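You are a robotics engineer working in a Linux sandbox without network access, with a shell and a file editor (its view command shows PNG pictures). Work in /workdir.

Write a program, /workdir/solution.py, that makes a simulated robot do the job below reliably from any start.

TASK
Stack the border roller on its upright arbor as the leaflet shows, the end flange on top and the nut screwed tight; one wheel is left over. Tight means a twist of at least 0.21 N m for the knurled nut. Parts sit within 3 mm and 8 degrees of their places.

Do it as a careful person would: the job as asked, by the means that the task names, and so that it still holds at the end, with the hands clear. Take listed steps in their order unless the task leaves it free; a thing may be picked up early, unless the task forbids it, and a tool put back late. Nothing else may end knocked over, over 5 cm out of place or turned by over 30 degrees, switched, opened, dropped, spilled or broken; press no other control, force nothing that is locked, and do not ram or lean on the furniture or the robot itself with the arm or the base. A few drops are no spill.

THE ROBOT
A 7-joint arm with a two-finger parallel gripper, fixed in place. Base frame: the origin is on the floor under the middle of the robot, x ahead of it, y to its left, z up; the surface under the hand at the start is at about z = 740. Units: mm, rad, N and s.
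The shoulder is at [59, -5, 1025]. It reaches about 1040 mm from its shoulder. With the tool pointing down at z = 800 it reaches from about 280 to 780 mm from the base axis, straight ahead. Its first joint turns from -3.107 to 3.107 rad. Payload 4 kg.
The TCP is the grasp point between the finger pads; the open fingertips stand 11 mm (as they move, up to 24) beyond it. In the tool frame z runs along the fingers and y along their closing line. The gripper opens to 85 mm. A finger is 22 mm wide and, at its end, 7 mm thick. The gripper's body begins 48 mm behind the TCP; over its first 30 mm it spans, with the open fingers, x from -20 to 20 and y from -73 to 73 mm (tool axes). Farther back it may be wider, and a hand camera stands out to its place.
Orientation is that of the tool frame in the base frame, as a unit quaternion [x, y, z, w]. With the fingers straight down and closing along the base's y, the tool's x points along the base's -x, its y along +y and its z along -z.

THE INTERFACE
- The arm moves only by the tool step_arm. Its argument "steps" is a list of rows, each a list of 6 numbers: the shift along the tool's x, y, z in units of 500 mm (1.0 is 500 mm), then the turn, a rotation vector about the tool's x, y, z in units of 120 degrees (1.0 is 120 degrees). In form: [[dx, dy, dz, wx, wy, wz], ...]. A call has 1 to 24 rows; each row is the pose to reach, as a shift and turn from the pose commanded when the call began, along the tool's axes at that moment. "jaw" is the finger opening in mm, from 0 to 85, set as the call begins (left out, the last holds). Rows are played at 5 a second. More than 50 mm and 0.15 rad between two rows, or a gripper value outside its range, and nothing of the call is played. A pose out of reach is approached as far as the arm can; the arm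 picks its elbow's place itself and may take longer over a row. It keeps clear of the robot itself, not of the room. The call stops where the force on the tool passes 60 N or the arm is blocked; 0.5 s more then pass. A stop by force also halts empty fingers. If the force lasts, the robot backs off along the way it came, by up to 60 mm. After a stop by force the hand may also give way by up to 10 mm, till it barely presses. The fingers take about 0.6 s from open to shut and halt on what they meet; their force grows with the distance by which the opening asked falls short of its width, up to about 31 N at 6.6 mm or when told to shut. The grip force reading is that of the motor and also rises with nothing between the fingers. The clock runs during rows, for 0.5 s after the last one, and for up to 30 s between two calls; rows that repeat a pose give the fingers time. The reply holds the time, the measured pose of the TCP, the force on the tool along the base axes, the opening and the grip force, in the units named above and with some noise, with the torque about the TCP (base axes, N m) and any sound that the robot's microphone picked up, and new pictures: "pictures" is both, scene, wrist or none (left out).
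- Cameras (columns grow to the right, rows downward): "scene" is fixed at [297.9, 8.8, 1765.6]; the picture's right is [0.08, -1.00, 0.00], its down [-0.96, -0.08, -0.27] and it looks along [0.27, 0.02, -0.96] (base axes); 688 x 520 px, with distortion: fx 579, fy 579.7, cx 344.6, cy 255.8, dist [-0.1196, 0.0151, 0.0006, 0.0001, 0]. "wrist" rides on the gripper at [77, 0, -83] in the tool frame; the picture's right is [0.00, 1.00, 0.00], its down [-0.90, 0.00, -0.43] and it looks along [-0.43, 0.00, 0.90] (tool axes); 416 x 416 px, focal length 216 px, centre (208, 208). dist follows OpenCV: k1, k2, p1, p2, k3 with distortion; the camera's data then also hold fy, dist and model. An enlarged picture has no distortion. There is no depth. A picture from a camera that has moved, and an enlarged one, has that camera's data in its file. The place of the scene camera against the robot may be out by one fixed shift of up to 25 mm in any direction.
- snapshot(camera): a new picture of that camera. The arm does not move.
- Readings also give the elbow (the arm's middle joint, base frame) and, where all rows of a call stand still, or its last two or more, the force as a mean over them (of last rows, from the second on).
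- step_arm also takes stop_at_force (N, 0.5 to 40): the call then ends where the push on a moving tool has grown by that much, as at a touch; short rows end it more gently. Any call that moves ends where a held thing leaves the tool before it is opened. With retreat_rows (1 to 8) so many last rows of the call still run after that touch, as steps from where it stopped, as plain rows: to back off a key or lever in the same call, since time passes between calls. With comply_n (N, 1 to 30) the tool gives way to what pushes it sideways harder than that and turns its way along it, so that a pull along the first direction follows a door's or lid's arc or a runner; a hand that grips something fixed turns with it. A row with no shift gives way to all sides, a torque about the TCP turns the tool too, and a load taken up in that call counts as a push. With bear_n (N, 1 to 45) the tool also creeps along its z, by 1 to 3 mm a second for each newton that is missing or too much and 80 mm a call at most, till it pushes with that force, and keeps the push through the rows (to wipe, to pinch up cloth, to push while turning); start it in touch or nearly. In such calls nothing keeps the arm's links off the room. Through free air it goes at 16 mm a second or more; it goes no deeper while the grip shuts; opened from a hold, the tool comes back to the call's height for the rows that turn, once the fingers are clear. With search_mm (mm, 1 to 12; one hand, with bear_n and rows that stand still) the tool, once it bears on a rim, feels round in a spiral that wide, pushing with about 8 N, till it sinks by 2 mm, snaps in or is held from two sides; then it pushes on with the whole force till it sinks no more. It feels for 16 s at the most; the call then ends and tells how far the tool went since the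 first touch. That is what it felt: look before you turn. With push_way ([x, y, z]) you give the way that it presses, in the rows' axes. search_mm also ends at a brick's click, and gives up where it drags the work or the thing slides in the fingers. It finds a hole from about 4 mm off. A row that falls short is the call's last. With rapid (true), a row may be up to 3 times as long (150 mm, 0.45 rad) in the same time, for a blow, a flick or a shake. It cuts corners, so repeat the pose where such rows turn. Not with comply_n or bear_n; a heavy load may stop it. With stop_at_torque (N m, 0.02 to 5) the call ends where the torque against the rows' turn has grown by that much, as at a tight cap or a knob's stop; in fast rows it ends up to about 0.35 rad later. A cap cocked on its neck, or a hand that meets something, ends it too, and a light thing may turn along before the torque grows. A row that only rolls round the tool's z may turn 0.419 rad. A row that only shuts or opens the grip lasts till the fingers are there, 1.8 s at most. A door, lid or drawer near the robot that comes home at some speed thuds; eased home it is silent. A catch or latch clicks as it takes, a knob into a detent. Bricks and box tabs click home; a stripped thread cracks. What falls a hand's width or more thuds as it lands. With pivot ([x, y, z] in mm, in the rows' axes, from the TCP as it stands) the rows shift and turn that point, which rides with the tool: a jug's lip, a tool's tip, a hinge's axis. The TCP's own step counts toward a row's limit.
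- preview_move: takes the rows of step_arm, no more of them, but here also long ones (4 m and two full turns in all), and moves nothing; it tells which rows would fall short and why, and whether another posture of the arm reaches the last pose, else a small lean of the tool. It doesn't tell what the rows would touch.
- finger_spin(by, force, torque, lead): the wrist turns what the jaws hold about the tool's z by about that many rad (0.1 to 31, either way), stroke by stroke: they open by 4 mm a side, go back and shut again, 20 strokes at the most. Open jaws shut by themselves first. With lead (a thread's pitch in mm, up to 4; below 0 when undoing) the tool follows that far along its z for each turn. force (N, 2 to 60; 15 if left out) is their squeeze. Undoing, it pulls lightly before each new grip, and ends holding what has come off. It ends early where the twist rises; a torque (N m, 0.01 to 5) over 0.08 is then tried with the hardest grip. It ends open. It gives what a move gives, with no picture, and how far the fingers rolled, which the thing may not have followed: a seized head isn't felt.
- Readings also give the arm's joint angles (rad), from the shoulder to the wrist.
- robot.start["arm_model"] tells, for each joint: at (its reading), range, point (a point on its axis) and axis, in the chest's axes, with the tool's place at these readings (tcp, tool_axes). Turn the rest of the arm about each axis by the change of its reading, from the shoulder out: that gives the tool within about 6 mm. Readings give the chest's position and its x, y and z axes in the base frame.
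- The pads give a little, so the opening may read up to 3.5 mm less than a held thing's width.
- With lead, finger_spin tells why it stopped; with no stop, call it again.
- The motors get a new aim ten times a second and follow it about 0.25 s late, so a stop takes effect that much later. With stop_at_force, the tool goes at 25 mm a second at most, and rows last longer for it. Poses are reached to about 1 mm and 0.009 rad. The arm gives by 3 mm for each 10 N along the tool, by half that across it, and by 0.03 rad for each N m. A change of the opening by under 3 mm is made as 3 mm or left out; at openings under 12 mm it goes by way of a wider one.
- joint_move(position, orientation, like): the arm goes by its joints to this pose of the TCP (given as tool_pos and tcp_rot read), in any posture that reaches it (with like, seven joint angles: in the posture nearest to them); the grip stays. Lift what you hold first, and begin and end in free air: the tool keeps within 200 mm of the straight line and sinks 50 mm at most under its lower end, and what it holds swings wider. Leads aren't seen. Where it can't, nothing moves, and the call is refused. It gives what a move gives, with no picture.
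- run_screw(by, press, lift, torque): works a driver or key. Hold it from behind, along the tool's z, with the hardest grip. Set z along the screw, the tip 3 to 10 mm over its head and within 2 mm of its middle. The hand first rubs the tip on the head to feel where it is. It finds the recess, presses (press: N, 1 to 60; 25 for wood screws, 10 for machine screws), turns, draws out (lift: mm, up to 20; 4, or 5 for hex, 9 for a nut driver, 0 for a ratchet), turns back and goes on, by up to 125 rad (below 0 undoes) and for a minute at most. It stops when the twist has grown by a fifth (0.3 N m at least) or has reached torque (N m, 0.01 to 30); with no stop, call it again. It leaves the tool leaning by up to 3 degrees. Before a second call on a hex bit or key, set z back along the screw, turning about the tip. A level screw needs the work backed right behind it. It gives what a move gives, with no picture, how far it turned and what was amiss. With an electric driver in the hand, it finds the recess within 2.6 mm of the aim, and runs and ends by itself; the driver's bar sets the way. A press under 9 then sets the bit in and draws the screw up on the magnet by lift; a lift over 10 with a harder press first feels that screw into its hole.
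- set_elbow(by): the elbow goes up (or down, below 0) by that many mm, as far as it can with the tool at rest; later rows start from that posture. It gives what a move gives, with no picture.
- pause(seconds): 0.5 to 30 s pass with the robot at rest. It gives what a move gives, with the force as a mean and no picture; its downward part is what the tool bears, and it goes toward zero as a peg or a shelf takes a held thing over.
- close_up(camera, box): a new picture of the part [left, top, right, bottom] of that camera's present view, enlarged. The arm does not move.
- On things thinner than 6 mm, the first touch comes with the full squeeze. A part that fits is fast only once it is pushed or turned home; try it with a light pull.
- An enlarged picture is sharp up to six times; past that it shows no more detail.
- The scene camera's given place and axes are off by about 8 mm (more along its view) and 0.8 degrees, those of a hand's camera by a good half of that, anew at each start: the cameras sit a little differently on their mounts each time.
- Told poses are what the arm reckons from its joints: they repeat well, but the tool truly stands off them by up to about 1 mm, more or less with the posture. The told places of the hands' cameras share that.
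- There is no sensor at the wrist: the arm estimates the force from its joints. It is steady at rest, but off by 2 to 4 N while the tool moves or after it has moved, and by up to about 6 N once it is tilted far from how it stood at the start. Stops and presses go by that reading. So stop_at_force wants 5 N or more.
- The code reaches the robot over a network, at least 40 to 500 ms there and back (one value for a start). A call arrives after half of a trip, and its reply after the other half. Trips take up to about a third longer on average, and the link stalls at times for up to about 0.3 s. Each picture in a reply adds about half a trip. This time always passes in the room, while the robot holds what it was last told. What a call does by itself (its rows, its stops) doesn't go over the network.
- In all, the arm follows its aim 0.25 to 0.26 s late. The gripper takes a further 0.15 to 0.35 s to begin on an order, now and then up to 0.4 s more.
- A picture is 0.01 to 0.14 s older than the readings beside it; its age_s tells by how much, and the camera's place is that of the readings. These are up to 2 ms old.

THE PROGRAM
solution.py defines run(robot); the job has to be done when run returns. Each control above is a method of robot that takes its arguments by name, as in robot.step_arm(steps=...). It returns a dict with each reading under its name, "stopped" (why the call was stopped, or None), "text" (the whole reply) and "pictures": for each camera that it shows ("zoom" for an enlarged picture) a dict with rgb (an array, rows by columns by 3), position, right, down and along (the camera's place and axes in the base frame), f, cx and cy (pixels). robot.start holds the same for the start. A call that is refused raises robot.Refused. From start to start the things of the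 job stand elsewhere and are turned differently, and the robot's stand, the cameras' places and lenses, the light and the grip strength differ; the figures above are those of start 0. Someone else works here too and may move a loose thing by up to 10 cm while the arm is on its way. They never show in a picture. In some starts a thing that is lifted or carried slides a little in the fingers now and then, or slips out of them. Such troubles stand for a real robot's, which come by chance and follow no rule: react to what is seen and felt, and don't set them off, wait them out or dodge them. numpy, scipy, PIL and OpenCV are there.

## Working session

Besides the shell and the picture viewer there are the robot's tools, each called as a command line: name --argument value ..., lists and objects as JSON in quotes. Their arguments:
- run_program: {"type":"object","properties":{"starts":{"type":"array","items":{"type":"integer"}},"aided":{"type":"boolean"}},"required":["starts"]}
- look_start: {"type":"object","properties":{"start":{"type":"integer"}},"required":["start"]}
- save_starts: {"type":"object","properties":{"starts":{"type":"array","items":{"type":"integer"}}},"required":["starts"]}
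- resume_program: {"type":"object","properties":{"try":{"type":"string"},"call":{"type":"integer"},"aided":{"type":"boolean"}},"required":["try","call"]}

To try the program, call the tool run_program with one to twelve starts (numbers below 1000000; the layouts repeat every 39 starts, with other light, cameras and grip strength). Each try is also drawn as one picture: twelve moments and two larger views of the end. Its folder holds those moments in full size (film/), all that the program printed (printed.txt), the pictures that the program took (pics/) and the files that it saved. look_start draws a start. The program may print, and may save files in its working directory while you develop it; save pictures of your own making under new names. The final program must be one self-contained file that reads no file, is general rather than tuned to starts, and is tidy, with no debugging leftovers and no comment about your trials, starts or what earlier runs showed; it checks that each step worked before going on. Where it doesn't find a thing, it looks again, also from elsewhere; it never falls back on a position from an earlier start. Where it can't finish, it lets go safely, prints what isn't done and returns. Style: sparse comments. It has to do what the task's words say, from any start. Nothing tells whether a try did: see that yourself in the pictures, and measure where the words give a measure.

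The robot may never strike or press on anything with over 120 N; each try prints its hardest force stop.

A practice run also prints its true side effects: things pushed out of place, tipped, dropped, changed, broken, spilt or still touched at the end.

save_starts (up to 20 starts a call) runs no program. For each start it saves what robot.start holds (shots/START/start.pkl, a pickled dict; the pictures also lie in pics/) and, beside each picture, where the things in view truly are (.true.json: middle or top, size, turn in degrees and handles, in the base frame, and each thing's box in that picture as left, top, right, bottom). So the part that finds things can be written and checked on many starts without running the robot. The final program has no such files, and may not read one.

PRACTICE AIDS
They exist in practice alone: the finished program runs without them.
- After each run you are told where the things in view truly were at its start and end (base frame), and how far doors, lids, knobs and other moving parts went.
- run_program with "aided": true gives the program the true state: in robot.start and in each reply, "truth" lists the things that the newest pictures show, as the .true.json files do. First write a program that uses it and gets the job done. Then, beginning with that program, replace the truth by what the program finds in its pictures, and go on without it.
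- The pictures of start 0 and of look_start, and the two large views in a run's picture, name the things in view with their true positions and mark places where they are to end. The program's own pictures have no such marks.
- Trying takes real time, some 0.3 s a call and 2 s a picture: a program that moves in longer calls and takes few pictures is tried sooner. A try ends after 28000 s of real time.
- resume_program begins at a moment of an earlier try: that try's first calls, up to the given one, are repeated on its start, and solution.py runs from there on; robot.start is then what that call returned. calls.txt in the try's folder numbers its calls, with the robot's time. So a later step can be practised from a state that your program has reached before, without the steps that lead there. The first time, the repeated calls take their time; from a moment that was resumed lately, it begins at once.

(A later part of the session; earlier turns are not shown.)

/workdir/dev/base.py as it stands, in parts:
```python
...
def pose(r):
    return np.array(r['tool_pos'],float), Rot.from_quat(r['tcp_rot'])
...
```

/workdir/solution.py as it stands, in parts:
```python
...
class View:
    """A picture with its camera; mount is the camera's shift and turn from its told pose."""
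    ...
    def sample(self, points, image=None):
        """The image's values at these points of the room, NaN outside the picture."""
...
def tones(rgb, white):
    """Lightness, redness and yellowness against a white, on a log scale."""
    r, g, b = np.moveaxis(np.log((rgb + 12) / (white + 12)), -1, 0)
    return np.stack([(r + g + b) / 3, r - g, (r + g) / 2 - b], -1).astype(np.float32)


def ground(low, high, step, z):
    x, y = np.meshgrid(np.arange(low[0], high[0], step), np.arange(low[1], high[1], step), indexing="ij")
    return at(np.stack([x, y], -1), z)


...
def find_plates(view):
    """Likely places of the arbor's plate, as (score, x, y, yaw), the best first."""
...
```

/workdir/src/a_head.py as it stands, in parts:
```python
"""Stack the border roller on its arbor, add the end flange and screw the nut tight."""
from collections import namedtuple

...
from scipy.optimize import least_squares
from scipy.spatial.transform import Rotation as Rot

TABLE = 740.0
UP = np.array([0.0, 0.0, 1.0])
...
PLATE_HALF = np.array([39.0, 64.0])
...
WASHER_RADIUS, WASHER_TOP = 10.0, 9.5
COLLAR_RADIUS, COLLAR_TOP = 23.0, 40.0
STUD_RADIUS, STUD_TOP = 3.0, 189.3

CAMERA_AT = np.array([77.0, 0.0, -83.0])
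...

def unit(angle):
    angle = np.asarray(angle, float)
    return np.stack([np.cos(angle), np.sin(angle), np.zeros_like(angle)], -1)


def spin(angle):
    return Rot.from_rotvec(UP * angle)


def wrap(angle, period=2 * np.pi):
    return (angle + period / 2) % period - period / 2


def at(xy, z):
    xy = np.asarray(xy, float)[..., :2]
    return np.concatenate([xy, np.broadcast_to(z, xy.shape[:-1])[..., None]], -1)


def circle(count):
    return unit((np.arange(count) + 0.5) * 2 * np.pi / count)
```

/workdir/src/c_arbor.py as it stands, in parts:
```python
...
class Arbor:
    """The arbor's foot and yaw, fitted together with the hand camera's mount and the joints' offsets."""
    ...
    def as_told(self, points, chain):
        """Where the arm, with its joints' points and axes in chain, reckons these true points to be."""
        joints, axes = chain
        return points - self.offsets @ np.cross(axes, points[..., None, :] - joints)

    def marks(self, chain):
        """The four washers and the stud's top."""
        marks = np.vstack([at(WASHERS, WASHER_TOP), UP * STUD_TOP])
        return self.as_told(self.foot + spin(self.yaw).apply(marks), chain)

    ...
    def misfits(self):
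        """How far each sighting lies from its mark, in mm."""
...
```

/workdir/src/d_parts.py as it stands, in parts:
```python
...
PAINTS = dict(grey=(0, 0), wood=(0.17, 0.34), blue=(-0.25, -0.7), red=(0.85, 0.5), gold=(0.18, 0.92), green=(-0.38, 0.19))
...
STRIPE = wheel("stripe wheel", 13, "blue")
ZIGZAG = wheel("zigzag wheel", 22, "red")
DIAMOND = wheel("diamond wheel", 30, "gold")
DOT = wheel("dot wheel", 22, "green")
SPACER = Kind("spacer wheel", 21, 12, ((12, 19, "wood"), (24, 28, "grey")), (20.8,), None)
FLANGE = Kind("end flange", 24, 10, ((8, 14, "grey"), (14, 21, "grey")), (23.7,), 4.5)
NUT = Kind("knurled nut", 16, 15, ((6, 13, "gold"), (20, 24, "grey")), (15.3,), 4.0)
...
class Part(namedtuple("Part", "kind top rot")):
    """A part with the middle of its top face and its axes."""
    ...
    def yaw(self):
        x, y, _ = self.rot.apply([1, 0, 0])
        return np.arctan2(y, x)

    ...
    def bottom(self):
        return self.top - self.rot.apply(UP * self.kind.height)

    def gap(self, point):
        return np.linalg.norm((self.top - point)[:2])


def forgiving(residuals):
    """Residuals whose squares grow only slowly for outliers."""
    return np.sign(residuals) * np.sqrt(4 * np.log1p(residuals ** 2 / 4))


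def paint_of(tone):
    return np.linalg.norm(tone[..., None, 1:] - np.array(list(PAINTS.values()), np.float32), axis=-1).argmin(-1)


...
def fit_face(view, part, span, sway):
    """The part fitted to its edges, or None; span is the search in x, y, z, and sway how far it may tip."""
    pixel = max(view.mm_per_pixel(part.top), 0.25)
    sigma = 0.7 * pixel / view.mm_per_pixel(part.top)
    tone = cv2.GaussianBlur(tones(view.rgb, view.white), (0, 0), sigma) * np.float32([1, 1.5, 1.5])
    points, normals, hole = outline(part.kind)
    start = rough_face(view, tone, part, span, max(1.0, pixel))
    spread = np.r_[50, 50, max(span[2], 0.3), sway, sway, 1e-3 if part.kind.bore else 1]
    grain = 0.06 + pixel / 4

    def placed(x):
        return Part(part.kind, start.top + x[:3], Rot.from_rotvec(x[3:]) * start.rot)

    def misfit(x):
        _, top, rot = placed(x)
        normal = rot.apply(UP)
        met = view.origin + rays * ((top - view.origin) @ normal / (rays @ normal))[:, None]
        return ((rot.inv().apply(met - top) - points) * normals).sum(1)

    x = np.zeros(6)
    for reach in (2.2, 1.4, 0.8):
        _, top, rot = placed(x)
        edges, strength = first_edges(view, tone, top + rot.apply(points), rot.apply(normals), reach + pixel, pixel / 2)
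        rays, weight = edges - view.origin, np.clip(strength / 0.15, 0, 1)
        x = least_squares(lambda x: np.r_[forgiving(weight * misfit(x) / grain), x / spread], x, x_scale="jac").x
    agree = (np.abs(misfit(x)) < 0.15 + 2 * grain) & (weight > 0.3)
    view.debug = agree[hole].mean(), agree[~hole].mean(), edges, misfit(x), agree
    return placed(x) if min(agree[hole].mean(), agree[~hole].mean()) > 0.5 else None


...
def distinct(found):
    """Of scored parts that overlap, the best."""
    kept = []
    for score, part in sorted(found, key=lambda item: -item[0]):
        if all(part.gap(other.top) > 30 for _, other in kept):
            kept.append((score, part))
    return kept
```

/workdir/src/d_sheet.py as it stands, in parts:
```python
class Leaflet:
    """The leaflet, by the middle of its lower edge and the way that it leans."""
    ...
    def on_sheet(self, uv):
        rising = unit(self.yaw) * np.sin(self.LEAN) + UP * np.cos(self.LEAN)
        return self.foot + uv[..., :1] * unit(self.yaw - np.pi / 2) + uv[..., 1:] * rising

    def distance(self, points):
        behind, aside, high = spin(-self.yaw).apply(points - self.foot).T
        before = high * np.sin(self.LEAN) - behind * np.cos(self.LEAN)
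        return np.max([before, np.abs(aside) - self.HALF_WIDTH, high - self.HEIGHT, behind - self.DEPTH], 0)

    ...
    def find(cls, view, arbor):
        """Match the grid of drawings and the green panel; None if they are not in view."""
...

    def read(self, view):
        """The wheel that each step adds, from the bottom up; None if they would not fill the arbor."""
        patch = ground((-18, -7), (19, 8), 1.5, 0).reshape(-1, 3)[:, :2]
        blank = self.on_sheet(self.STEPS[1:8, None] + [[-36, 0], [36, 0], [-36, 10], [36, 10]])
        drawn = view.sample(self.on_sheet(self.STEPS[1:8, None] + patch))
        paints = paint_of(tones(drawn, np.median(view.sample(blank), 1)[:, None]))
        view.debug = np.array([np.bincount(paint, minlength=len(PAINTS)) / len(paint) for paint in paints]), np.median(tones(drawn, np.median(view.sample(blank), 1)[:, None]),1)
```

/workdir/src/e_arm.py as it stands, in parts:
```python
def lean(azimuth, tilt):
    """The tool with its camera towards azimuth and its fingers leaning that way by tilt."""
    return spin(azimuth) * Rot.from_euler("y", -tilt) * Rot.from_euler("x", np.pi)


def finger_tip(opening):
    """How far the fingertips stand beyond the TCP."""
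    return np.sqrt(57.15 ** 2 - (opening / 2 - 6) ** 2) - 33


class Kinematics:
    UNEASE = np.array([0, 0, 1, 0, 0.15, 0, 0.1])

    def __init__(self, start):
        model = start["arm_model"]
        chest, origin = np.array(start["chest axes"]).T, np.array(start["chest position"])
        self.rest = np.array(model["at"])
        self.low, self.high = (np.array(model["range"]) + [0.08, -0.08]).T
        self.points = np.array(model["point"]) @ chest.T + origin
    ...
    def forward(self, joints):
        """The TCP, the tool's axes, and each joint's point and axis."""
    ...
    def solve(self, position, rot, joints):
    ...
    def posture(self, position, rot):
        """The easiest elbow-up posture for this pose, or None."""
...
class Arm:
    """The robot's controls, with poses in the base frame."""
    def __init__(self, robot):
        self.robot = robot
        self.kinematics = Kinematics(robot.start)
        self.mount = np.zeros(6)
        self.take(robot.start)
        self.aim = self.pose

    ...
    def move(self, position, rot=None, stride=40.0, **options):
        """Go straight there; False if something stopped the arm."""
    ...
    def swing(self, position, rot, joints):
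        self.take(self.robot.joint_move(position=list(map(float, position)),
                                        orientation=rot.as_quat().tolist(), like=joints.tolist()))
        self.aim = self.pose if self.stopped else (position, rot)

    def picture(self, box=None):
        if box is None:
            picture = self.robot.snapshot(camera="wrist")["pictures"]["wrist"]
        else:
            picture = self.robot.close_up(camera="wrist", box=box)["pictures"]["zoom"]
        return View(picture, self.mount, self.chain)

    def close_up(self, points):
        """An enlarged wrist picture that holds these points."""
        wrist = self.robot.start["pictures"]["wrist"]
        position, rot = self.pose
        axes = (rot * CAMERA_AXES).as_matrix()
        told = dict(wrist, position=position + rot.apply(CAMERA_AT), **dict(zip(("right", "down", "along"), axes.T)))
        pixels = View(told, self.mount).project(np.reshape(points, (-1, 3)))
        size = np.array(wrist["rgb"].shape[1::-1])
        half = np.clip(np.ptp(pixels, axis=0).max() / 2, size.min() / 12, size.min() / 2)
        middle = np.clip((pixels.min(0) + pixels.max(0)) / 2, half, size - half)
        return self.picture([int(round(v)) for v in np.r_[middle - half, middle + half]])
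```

View /workdir/dev/v.jpg

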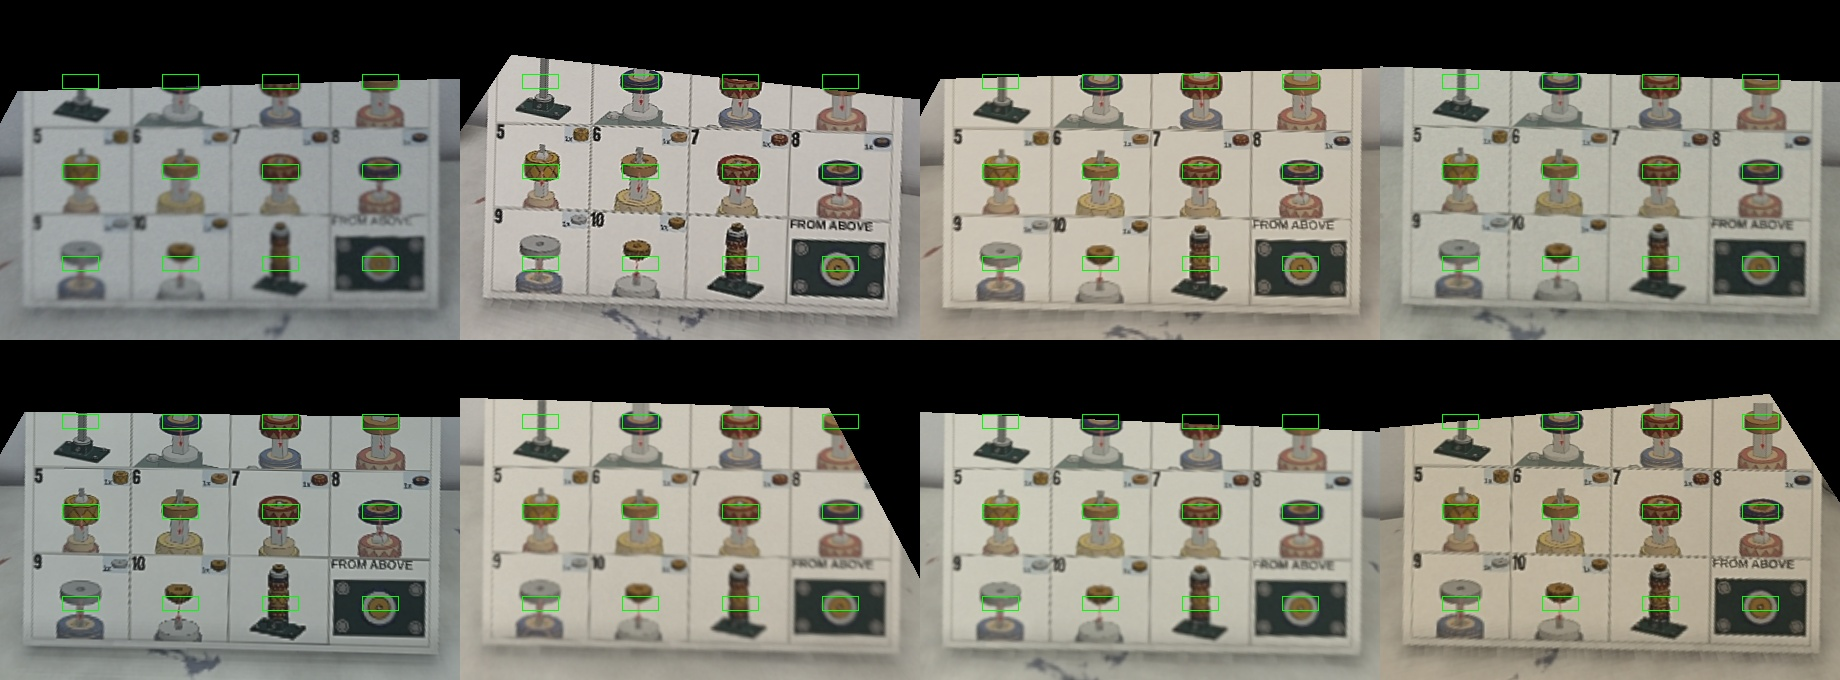

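```bash
cd /workdir && python - <<'E'
p='/workdir/src/d_sheet.py'; s=open(p).read()
i=s.index("    def read(self")
s=s[:i]+'''    def cell(self, step):
        return self.on_sheet(self.STEPS[step] + [[-45, -30], [45, -30], [45, 30], [-45, 30]])

    def read(self, view, step):
        """The wheel that this step adds: the one drawn in full colour in the middle of its cell."""
        patch = ground((-22, -12), (23, 13), 1.0, 0).reshape(-1, 3)[:, :2]
        blank = ground((-1, -15), (2, 16), 2.0, 0).reshape(-1, 3)[:, :2] * [36, 1]
        paper = np.median(view.sample(self.on_sheet(self.STEPS[step] + blank)), 0)
        paint = paint_of(tones(view.sample(self.on_sheet(self.STEPS[step] + patch)), paper))
        share = dict(zip(PAINTS, np.bincount(paint, minlength=len(PAINTS)) / len(paint)))
        view.debug = share
        kind = max((STRIPE, ZIGZAG, DIAMOND, DOT), key=lambda kind: share[kind.bands[1][2]])
        if share[kind.bands[1][2]] > 0.1:
            return kind
        return SPACER if share["wood"] > 0.2 else None
'''
open(p,'w').write(s)

p='/workdir/src/d_parts.py'; s=open(p).read()
s=s.replace('''    def gap(self, point):
        return np.linalg.norm((self.top - point)[:2])
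''','''    def gap(self, point):
        return np.linalg.norm((self.top - point)[:2])

    def moved(self, old, new):
        """The part after riding along from one pose to another."""
        turn = new[1] * old[1].inv()
        return Part(self.kind, new[0] + turn.apply(self.top - old[0]), turn * self.rot)

    def rim(self, margin):
        return self.top + self.rot.apply(circle(12)) * (self.kind.radius + margin)
''')
s=s.replace('''    view.debug = agree[hole].mean(), agree[~hole].mean(), edges, misfit(x), agree
    return placed(x) if min(agree[hole].mean(), agree[~hole].mean()) > 0.5 else None
''','''    part = placed(x)
    shares = [np.mean(paint_of(tones(view.sample(part.rim((inner + outer) / 2 - part.kind.radius)), view.white))
                      == list(PAINTS).index(paint)) for inner, outer, paint in part.kind.bands if outer < part.kind.radius]
    view.debug = agree[hole].mean(), agree[~hole].mean(), min(shares), edges, misfit(x), agree, part
    return part if agree[~hole].mean() > 0.45 and min(shares) > 0.45 else None
''')
open(p,'w').write(s)

p='/workdir/src/a_head.py'; s=open(p).read()
s=s.replace("STUD_RADIUS, STUD_TOP","BAR_RADIUS, BAR_TOP = 11.4, 164.0\nSTUD_RADIUS, STUD_TOP")
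s=s.replace("def unit(",'''class Trouble(Exception):
    """The job cannot go on."""


class Lost(Exception):
    """The part is no longer held as it should be."""


def unit(''',1)
open(p,'w').write(s)

p='/workdir/src/e_arm.py'; s=open(p).read()
s=s.replace("        self.mount = np.zeros(6)\n","        self.mount, self.white = np.zeros(6), None\n")
s=s.replace("return View(picture, self.mount, self.chain)","return View(picture, self.mount, self.chain, self.white)")
s=s.replace("View(told, self.mount)","View(told, self.mount, white=1)")
s=s.replace('''class Kinematics:''','''@lru_cache
def hand_shape(opening):
    """Points all over the hand, in the tool frame."""
    half, tip = opening / 2, finger_tip(opening)
    boxes = [((-11, half, tip - 7), (11, half + 7, tip)), ((-11, half, tip - 36), (11, half + 14, tip - 7)),
             ((-18, half - 5, tip - 70), (18, half + 32, tip - 36)), ((-20, 0, -100), (20, 75, -48)),
             ((-53, 0, -124), (-30, 17, -87)), ((64, 0, -120), (100, 22, -85)), ((33, 0, -168), (78, 46, -140))]
    points = []
    for low, high in boxes:
        edges = [np.linspace(a, b, int((b - a) // 9) + 2) for a, b in zip(low, high)]
        points.append(np.stack(np.meshgrid(*edges), -1).reshape(-1, 3))
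    points += [circle(16) * (40 if z > -200 else 50) + UP * z for z in range(-105, -360, -18)]
    return np.vstack(points + [side * [1, -1, 1] for side in points[:len(boxes)]])


class Kinematics:''')
open(p,'w').write(s)
E
sed -i 's/^from collections import namedtuple/from collections import namedtuple\nfrom functools import lru_cache/; s/^from scipy.spatial.transform/from scipy.spatial import Delaunay\nfrom scipy.spatial.transform/' src/a_head.py
cat > src/f_bench.py <<'E'


LEANING = np.radians(50)  # lets a wheel go all the way down with the hand beside the arbor
SPARE = 16.0
Grip = namedtuple("Grip", "cost part azimuth tilt")


def grip_pose(part, azimuth, tilt):
    """The tool's pose that has the pads across the part's middle and their lowest corners just off its base."""
    rot = lean(azimuth, tilt)
    corner = part.bottom + unit(azimuth) * (12 * tilt / LEANING - 11) + UP * (4 if part.kind is NUT else 2)
    return corner - rot.apply([-11, 0, finger_tip(2 * part.kind.radius)]), rot


class Bench:
    """What stands on the table, and which grips and ways stay clear of it."""

    def __init__(self, kinematics):
        self.kinematics = kinematics
        self.arbor = self.leaflet = self.area = None
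        self.parts = []
        self.stack_top = COLLAR_TOP

    def clearance(self, points, but=None):
        """How far these points stay from everything that stands on the table."""
        if self.leaflet is None:
            return points[:, 2].min() - TABLE - Leaflet.HEIGHT
        local = spin(-self.arbor.yaw).apply(points - self.arbor.foot)
        out, high = np.hypot(local[:, 0], local[:, 1]), local[:, 2]
        gaps = [self.leaflet.distance(points), np.maximum((np.abs(local[:, :2]) - PLATE_HALF).max(1), high - 16)]
        columns = (33, COLLAR_TOP), (29, self.stack_top), (BAR_RADIUS, BAR_TOP), (4, STUD_TOP)
        gaps += [np.maximum(out - radius, high - top) for radius, top in columns]
        gaps += [np.maximum(np.linalg.norm((points - part.top)[:, :2], axis=1) - part.kind.radius, points[:, 2] - part.top[2])
                 for part in self.parts if part is not but]
        return np.min(gaps)

    def way_clearance(self, start, end, opening):
        """The clearance of hand and forearm on a straight way between two postures."""
        gaps = []
        for joints in np.linspace(start, end, int(np.abs(end - start).max() / 0.06) + 2):
            tcp, tool, points, _ = self.kinematics.forward(joints)
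            forearm = np.linspace(points[3], points[5], 8)[:, None] + 50 * np.vstack([circle(6), -UP])
            body = np.vstack([hand_shape(opening)[::3] @ tool.T + tcp, forearm.reshape(-1, 3)])
            gaps.append(min(self.clearance(body), body[:, 2].min() - TABLE))
        return min(gaps)

    def plan_grip(self, part, tilt):
        """The best grip on this part with this tilt, or None."""
        heading, grips = np.arctan2(part.top[1], part.top[0]), []
        for turn in np.radians(np.arange(-150, 151, 6)):
            position, rot = grip_pose(part, heading + turn, tilt)
            hand = np.vstack([hand_shape(2 * part.kind.radius + spare) for spare in (0, SPARE)])
            room = self.clearance(position + rot.apply(hand), but=part)
            wrist = np.linalg.norm((position - rot.apply([0, 0, 309]) - self.kinematics.points[1])[:2])
            skew = 0 if part.kind.bore else wrap(heading + turn - part.yaw, np.pi / 2)
            if room > 4 and wrist > 275:
                cost = max(12 - room, 0) / 3 + 0.6 * abs(turn) + 1.5 * skew ** 2 + max(350 - wrist, 0) / 60
                grips.append(Grip(cost, part, heading + turn, tilt))
        for grip in sorted(grips, key=lambda grip: grip.cost):
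            position, rot = grip_pose(*grip[1:])
            if all(self.kinematics.posture(position + UP * rise, rot) is not None for rise in (0, 250)):
                return grip
        return None

    def free_place(self, part, tilt, then):
        """A grip with this tilt for setting the part down where it can be taken with the other tilt."""
        spots = ground(self.area.min_bound, self.area.max_bound, 20, TABLE + part.kind.height).reshape(-1, 3)
        spots = spots[self.area.find_simplex(spots[:, :2]) >= 0]
        room = np.array([self.clearance(at(spot, TABLE)[None]) for spot in spots])
        cost = np.abs(np.linalg.norm(spots[:, :2], axis=1) - 620) + 3 * np.clip(110 - room, 0, None)
        for spot in spots[np.argsort(cost + 0.2 * np.linalg.norm(spots - part.top, axis=1))[:12]]:
            there = Part(part.kind, spot, spin(0))
            grip = self.clearance(at(spot, TABLE)[None]) > part.kind.radius + 15 and self.plan_grip(there, tilt)
            if grip and self.plan_grip(there, then):
                return grip
        return None

    def on_table(self, view, part):
        """False for what only seems to lie there: drawings, and parts on the arbor."""
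        sight = np.linspace(part.top, view.origin, 120)
        high, out = sight[:, 2] - TABLE, np.linalg.norm((sight - self.arbor.foot)[:, :2], axis=1)
        return self.leaflet.distance(sight).min() > 0 and not np.any((out < 14) & (high < STUD_TOP + 15))
E
cat > src/g_job.py <<'E'


PITCH, TIGHT = 1.25, 0.35
OVER_STUD = TABLE + STUD_TOP + 45


class Job:
    def __init__(self, robot):
        self.robot = robot
        self.arm = Arm(robot)
        self.bench = Bench(self.arm.kinematics)
        self.to_do = ["the wheels", FLANGE.name, NUT.name]
        self.held = None  # the part in the hand, with the tool's pose at which it was last seen

    def travel(self, position, rot, margin=30):
        """Go there by the joints, as high up as the way needs; False if out of reach."""
        arm, kinematics = self.arm, self.arm.kinematics
        here, axes = arm.aim
        low = min(here[2], position[2])
        for level in low + np.arange(0, 400, 40):
            leave, arrive = at(here, max(here[2], level)), at(position, max(position[2], level))
            start = kinematics.solve(leave, axes, arm.joints) if leave[2] > here[2] else arm.joints
            end = kinematics.posture(arrive, rot)
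            if start is None or end is None or self.bench.way_clearance(start, end, round(arm.width)) < margin:
                continue
            if leave[2] > here[2]:
                self.go(leave)
            try:
                arm.swing(arrive, rot, end)
            except self.robot.Refused:
                return self.travel_in_steps(position, rot, level)
            self.check_hold()
            return not arm.stopped and (arrive[2] == position[2] or self.go(position))
        return False

    def travel_in_steps(self, position, rot, level):
        print("refused")
        return False

    def go(self, position, rot=None, **options):
        done = self.arm.move(position, rot, **options)
        self.check_hold()
        return done

    def check_hold(self):
        if self.held and self.arm.width < self.held[0].kind.radius:
            raise Lost

    def look_from(self, camera, azimuth, tilt):
        rot = lean(azimuth, np.radians(tilt))
        return self.travel(camera - rot.apply(CAMERA_AT), rot)

    def find_arbor(self):
        arm = self.arm
        guesses = [plate[1:3] for plate in find_plates(View(self.robot.start["pictures"]["scene"]))]
        for x, y in guesses + list(600 * unit([0, -0.6, 0.6, -1.2, 1.2])[:, :2]):
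            heading = np.arctan2(y, x)
            if not self.look_from(at((x, y), TABLE + 460) - 50 * unit(heading), heading, 15):
                continue
            view = arm.picture()
            for _, *plate in find_plates(view):
                arbor = Arbor(*plate)
                if arbor.sight(arm.close_up(arbor.foot + circle(12) * 85), [0, 1, 2, 3], WASHER_RADIUS, 16) >= 3:
                    arbor.fit()
                    self.bench.arbor, arm.white = arbor, view.white
                    return
        raise Trouble("the arbor was not found")

    def read_leaflet(self):
        """The wheels from the bottom up."""
        arm, arbor = self.arm, self.bench.arbor
        for aside, turn in ((0, 0), (80, -0.1), (-80, 0.1), (0, 0.5), (0, -0.5)):
            if not self.look_from(arbor.foot + spin(arbor.yaw).apply([-40, aside, 460]), arbor.yaw + turn, 58):
                continue
            leaflet = Leaflet.find(arm.picture(), arbor)
            if leaflet:
                order = [leaflet.read(arm.close_up(leaflet.cell(step)), step) for step in range(1, 8)]
                if all(order) and sum(kind.height for kind in order) == BAR_TOP - COLLAR_TOP:
                    self.bench.leaflet = leaflet
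                    return order
        raise Trouble("the leaflet could not be read")

    def gauge_arbor(self):
        """Sight the arbor from all round, which also tells how the camera sits on the hand."""
        arm, arbor = self.arm, self.bench.arbor
        views = [(-90, 0), (90, 0), (0, 0), (-45, 50), (45, 50), (0, 50), (-20, 30), (20, 30), (-60, 25), (60, 25)]
        studs = 0
        for count, (azimuth, tilt) in enumerate(np.radians(views), 1):
            if not self.travel(arbor.foot + UP * 245, lean(arbor.yaw + azimuth, tilt), margin=20):
                continue
            arbor.sight(arm.close_up(arbor.foot + circle(12) * 85), [0, 1, 2, 3], WASHER_RADIUS, 16 if count < 4 else 6)
            arbor.fit()
            arm.mount = arbor.mount
            stud = arm.close_up(arbor.foot + UP * STUD_TOP + circle(4) * 25)
            waiting = stud if count < 3 else None
            studs += 0 if waiting else arbor.sight(stud, [4], STUD_RADIUS, 3)
            arbor.fit()
            arm.mount = arbor.mount
            if count >= 6 and studs >= 2 and np.median(np.abs(arbor.misfits())) < 0.25:
                return
        raise Trouble("the arbor could not be measured")

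    def parts_in(self, view):
        return [(score, part) for score, part in find_parts(view) if self.bench.on_table(view, part)]

    def survey(self, wanted):
        """Find the loose parts anew, from as many places as it takes to see the wanted ones."""
        arm, bench, found = self.arm, self.bench, []
        arm.grip(85)
        stations = [(-160, -250), (-160, 250), (-110, 0), (30, 280), (30, -280), (-150, -520), (-150, 520), (60, 0), (-260, 0)]
        for count, (ahead, aside) in enumerate(stations, 1):
            camera = bench.arbor.foot + spin(bench.arbor.yaw).apply([ahead, aside, 460])
            if self.look_from(camera, (np.arctan2(camera[1], camera[0]) + bench.arbor.yaw) / 2, 15):
                for box in ([0, 0, 250, 250], [166, 0, 416, 250], [120, 170, 296, 346]):
                    found += self.parts_in(arm.picture(box))
            bench.parts = [part for _, part in distinct(found)]
            kinds = [part.kind for part in bench.parts]
            if count >= 3 and all(kinds.count(kind) >= wanted.count(kind) for kind in wanted):
                break
        if bench.area is None:
            bench.area = Delaunay(np.array([part.top for part in bench.parts] + list(bench.arbor.foot + circle(4) * 130))[:, :2])

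    def glance(self, part):
        """Bring the parts in view up to date; this one's new self, or None if it has gone."""
        seen = [new for _, new in self.parts_in(self.arm.picture())]
        kept = [old for old in self.bench.parts if old is not part and all(old.gap(new.top) > 30 for new in seen)]
        self.bench.parts = kept + seen
        return next((new for new in seen if new.kind is part.kind and new.gap(part.top) < 8), None)

    def measure(self, part, span, sway):
        return fit_face(self.arm.close_up(part.rim(span[0] + 8)), part, span, sway)

    def grasp(self, grip):
        """Take the part; False, with the hand back up, if it is not where it was."""
        arm, bench = self.arm, self.bench
        _, part, azimuth, tilt = grip
        width = 2 * part.kind.radius
        position, rot = grip_pose(part, azimuth, tilt)
        hover = position + UP * 130
        arm.grip(width + SPARE)
        if not self.travel(hover, rot, margin=min(30, bench.clearance(hover + rot.apply(hand_shape(width + SPARE))) - 2)):
            bench.parts = []
            return False
        part = self.glance(part)
        if part is None:
            return False
        seen = part
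        for rise, options in ((40, {}), (0, dict(stride=5, stop_at_force=8))):
            position, _ = grip_pose(seen, azimuth, tilt)
            room = bench.clearance(position + rot.apply(hand_shape(width + SPARE)), but=part)
            seen = room > 2 and self.go(position + UP * rise, rot, **options) and self.measure(seen, (6, 6, 0), 0.01)
            if not seen:
                self.go(at(arm.aim[0], hover[2]))
                self.glance(part)
                return False
        miss = (grip_pose(seen, azimuth, tilt)[0] - arm.pose[0]) * [1, 1, 0]
        if np.linalg.norm(miss) > 1.2:
            self.go(arm.aim[0] + miss)
        arm.grip(0)
        if abs(arm.width - width) > 5:
            arm.grip(width + SPARE)
            self.go(at(arm.aim[0], hover[2]))
            self.glance(part)
            return False
        bench.parts = [other for other in bench.parts if other is not part]
        self.held = seen, arm.pose
        self.go(arm.aim[0] + UP * 60)
        return True

    def in_hand(self):
        """The held part as it is seen now."""
        guess = self.held[0].moved(self.held[1], self.arm.pose)
        part = self.measure(guess, (8, 8, 6), 0.15) or self.measure(guess, (20, 20, 16), 0.4)
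        if part is None:
            raise Lost
        self.held = part, self.arm.pose
        return part

    def pose_for(self, part, bottom, yaw):
        """The tool's pose that has the held part level, with this bottom and yaw."""
        turn = spin(yaw) * part.rot.inv()
        return bottom + turn.apply(self.arm.pose[0] - part.bottom), turn * self.arm.pose[1]

    def pose_on_arbor(self, part, height):
        arbor = self.bench.arbor
        x, y, _ = self.arm.pose[1].apply([0, 1, 0])
        facing = arbor.yaw - (np.arctan2(y, x) + np.pi / 2)
        turn = facing if part.kind.bore else facing + wrap(arbor.yaw - part.yaw - facing, np.pi / 2)
        return self.pose_for(part, arbor.as_told(arbor.foot + UP * height, self.arm.chain), part.yaw + turn)

    def let_go(self):
        kind = self.held[0].kind
        self.held = None
        self.arm.grip(2 * kind.radius + SPARE)

    def set_down(self, tilt, then):
        """Put the held part on the table where it can be taken with the other tilt."""
        part = self.in_hand()
        grip = self.bench.free_place(part, tilt, then)
        if grip is None:
            raise Trouble(f"there is no free place for the {part.kind.name}")
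        position, rot = grip_pose(*grip[1:])
        if not self.travel(position + UP * 80, rot, margin=40):
            raise Trouble("the free place is out of reach")
        part = self.in_hand()
        position, rot = self.pose_for(part, grip.part.bottom, part.yaw)
        self.go(position + UP * 12, rot)
        self.go(position - UP, stride=2, stop_at_force=8)
        part = self.held[0].moved(self.held[1], self.arm.pose)
        self.let_go()
        self.bench.parts.append(Part(part.kind, at(part.top, TABLE + part.kind.height), spin(part.yaw)))
        self.go(self.arm.aim[0] + UP * 80)

    def fetch(self, kind, tilt):
        """Lift a part of this kind with this tilt of the tool; one that can't be taken so is moved first."""
        bench = self.bench
        for _ in range(8):
            parts = [part for part in bench.parts if part.kind is kind]
            for option in dict.fromkeys((tilt, 0.0, LEANING / 2, LEANING)):
                grips = [grip for grip in (bench.plan_grip(part, option) for part in parts) if grip]
                if grips:
                    break
            if not grips:
                self.survey([kind])
            elif self.grasp(min(grips, key=lambda grip: grip.cost)):
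                if option == tilt:
                    return
                self.set_down(option, tilt)
        raise Trouble(f"no {kind.name} could be picked up")

    def line_up(self, height, tolerance):
        """Bring the held part onto the arbor's axis at this height."""
        for _ in range(4):
            part = self.in_hand()
            position, rot = self.pose_on_arbor(part, height)
            shift, turn = position - self.arm.pose[0], (rot * self.arm.pose[1].inv()).as_rotvec()
            off = part.gap(self.bench.arbor.marks(self.arm.chain)[4])
            if off < tolerance and abs(shift[2]) < 2.5 and np.linalg.norm(turn) < 0.035:
                break
            if abs(shift[2]) < 2.5:
                position, rot = self.arm.aim[0] + shift, Rot.from_rotvec(turn) * self.arm.aim[1]
            self.go(position, rot, stride=15, stop_at_force=12)
        return part

    def thread(self, kind):
        """Lower the held part over the arbor onto the stack; True if it got there."""
        arm, seat = self.arm, self.bench.stack_top
        mouth = STUD_TOP if kind.bore else BAR_TOP
        if not self.travel(*self.pose_on_arbor(self.in_hand(), STUD_TOP + 45), margin=40):
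            raise Trouble("the arbor is out of reach")
        part = self.line_up(STUD_TOP + 5, 0.5 if kind.bore else 1.0)
        for force in (10, 12, 14, 17, 20, 24):
            for goal, stride in ((mouth + 3, 5), (mouth - 10, 1.5), (seat + 3, 5), (seat - 1, 1.5)):
                drop = self.held[0].moved(self.held[1], arm.pose).bottom[2] - TABLE - goal
                if drop > 1 and not self.go(arm.aim[0] - UP * drop, stride=stride, stop_at_force=force):
                    break
            part = self.in_hand()
            height = part.bottom[2] - TABLE
            if height < seat + 2.5:
                return True
            if height > mouth - 8:
                self.go(arm.aim[0] + UP * 6)
                self.line_up(height + 6, 0.4)
        return False

    def seated(self, kind):
        """Whether a part of this kind lies on top of the stack, as seen from here."""
        arbor = self.bench.arbor
        top = arbor.as_told(arbor.foot + UP * (self.bench.stack_top + kind.height), self.arm.chain)
        part = self.measure(Part(kind, top, spin(arbor.yaw)), (2, 2, 7), 0.05)
        return part is not None and abs(part.top[2] - top[2]) < 3 and part.tilt < 0.1

    def stack(self, kind):
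        for _ in range(5):
            try:
                self.fetch(kind, LEANING)
                if not self.thread(kind):
                    raise Trouble(f"the {kind.name} does not go down the arbor")
                self.let_go()
                done = self.seated(kind)
                self.go(at(self.arm.aim[0], OVER_STUD + 20))
                if done:
                    self.bench.stack_top += kind.height
                    return
                raise Trouble("not seated")
            except Lost:
                raise Trouble("lost")
        raise Trouble(f"the {kind.name} could not be stacked")

    def screw_nut(self):
        arm = self.arm
        self.fetch(NUT, 0.0)
        self.travel(*self.pose_on_arbor(self.in_hand(), STUD_TOP + 45), margin=40)
        self.line_up(STUD_TOP + 5, 0.4)
        self.go(arm.aim[0] - UP * 8, stride=1, stop_at_force=6)
        self.in_hand()

    def work(self):
        self.find_arbor()
        order = self.read_leaflet()
        self.gauge_arbor()
        self.survey(order + [FLANGE, NUT])
        for kind in order + [FLANGE]:
            self.stack(kind)
        self.screw_nut()


def run(robot):
    job = Job(robot)
    try:
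        job.work()
    except Trouble as trouble:
        print("Not done:", trouble)
E
cat > dev/z_debug.py <<'E'


import pickle, traceback, time
np.set_printoptions(suppress=True, linewidth=200, precision=2)
LOG = []; OUT = open('trace.txt', 'w'); JOB = []
def say(*a):
    print(*a, file=OUT); OUT.flush()
def keep(tag, view, *extra):
    d = {k: v for k, v in view.__dict__.items() if k != 'debug'}; d['rgb'] = cv2.imencode('.png', view.rgb.astype('u1'))[1]
    LOG.append((tag, d, extra)); return len(LOG) - 1
def P(p): return None if p is None else f"{p.kind.name[:6]} {p.top} yaw {np.degrees(p.yaw):.1f} tilt {np.degrees(p.tilt):.1f}"
_take = Arm.take
def take(self, reply):
    _take(self, reply)
    say(f"  t={reply['time']:.1f} {self.pose[0]} w={self.width} F={self.force} q={self.joints} {self.stopped or ''}", *[f'{k}={v}' for k, v in reply.items() if k not in ('stopped','text','time','tool_pos','tcp_rot','contact_force','torque','width','finger_force','joint angles','elbow','pictures','truth','_tool','chest position','chest axes','arm_model')])
Arm.take = take
_fit = fit_face
def fit_face(view, part, span, sway):
    r = _fit(view, part, span, sway)
    i = keep('fit', view, (part.kind.name, part.top, part.rot), span, sway)
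    q = view.debug[6]
    say(f"  fit#{i}", 'OK' if r else 'FAIL', P(q), 'moved', q.top - part.top, np.array(view.debug[:3]))
    return r
_find = find_parts
def find_parts(view):
    r = _find(view); i = keep('find', view)
    say(f"  find#{i}", [(p.kind.name[:3], round(float(s), 2), *p.top[:2].round().astype(int).tolist()) for s, p in r]); return r
_read = Leaflet.read
def read(self, view, step):
    r = _read(self, view, step); i = keep('read', view, self.foot, self.yaw, step)
    say(f"  read#{i}", step, r and r.name, np.array(list(view.debug.values()))); return r
Leaflet.read = read
_lf = Leaflet.find.__func__
def lf(cls, view, arbor):
    r = _lf(cls, view, arbor); i = keep('leaflet', view, arbor.foot, arbor.yaw); say(f"  leaflet#{i}", view.debug, r and (r.foot, np.degrees(r.yaw))); return r
Leaflet.find = classmethod(lf)
_sight = Arbor.sight
def sight(self, view, which, radius, span):
    r = _sight(self, view, which, radius, span); i = keep('sight', view, self.foot, self.yaw, which); say(f"  sight#{i}", which, r); return r
Arbor.sight = sight
def traced(name):
    f = getattr(Job, name)
    def g(self, *a, **k):
        show = [x.name if isinstance(x, Kind) else f"grip cost {x.cost:.2f} az {np.degrees(x.azimuth):.0f} tilt {np.degrees(x.tilt):.0f} {P(x.part)}" if isinstance(x, Grip) else x if isinstance(x, (int, float)) else '' for x in a]
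        say('>', name, *show)
        r = f(self, *a, **k)
        if name == 'gauge_arbor':
            b = self.bench.arbor; say('  arbor', b.foot, np.degrees(b.yaw), b.mount, np.degrees(b.offsets), np.abs(b.misfits()).mean())
        if name == 'survey': say('  parts', [P(p) for p in self.bench.parts])
        if r is False: say('<', name, r)
        return r
    setattr(Job, name, g)
for n, f in list(vars(Job).items()):
    if callable(f) and n not in ('__init__', 'go', 'check_hold', 'measure', 'parts_in', 'pose_for', 'pose_on_arbor', 'in_hand', 'look_from', 'work'): traced(n)
_init = Job.__init__
def init(self, robot):
    JOB.append(self); _init(self, robot)
Job.__init__ = init
_run = run
def run(robot):
    try:
        _run(robot)
        if 'EXTRA' in globals(): EXTRA(robot, JOB[0])
    except Exception:
        print(traceback.format_exc()[-900:]); say(traceback.format_exc())
    pickle.dump(LOG, open('log.pkl', 'wb'))
E
cat > build.sh <<'E'
#!/bin/bash
cd /workdir; cat src/[a-y]_*.py "$@" > solution.py; python -c "import ast;ast.parse(open('solution.py').read())"; wc -l solution.py
E
chmod +x build.sh; ./build.sh dev/z_debug.py
```

```text
1075 solution.py
```

run_program --starts '[0]'

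```text
start 0: the program ran to its end; ended at 133 s after 105 calls; force stops 0; side effects: none; picture: runs/010_start0/film.png
truly, at the start (base frame, mm): stripe wheel middle [517.0, -65.0, 746.0], turned -41.0 degrees; zigzag wheel middle [646.0, 216.0, 751.0], turned 110.0 degrees; spacer wheel middle [648.0, -281.0, 746.0], turned 169.0 degrees; diamond wheel middle [465.0, 110.0, 755.0], turned 49.0 degrees; spacer wheel middle [562.0, 301.0, 746.0], turned 122.0 degrees; zigzag wheel middle [423.0, -70.0, 751.0], turned 6.0 degrees; stripe wheel middle [630.0, 119.0, 746.0], turned 127.0 degrees; end flange middle [713.0, -19.0, 745.0], turned 58.0 degrees; knurled nut middle [723.0, -104.0, 747.0], turned -41.0 degrees
truly, at the end (base frame, mm): stripe wheel middle [517.0, -65.0, 746.0], turned -41.0 degrees; zigzag wheel middle [646.0, 216.0, 751.0], turned 110.0 degrees; spacer wheel middle [648.0, -281.0, 746.0], turned 169.0 degrees; diamond wheel middle [465.0, 110.0, 755.0], turned 49.0 degrees; spacer wheel middle [562.0, 301.0, 746.0], turned 122.0 degrees; zigzag wheel middle [423.0, -70.0, 751.0], turned 6.0 degrees; stripe wheel middle [630.0, 119.0, 746.0], turned 127.0 degrees; end flange middle [713.0, -19.0, 745.0], turned 58.0 degrees; knurled nut middle [723.0, -104.0, 747.0], turned -41.0 degrees; dot wheel middle [560.0, 225.0, 751.0], turned -85.0 degrees; leaflet middle [920.0, 61.0, 873.0], turned -94.0 degrees
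Not done: no stripe wheel could be picked up
```

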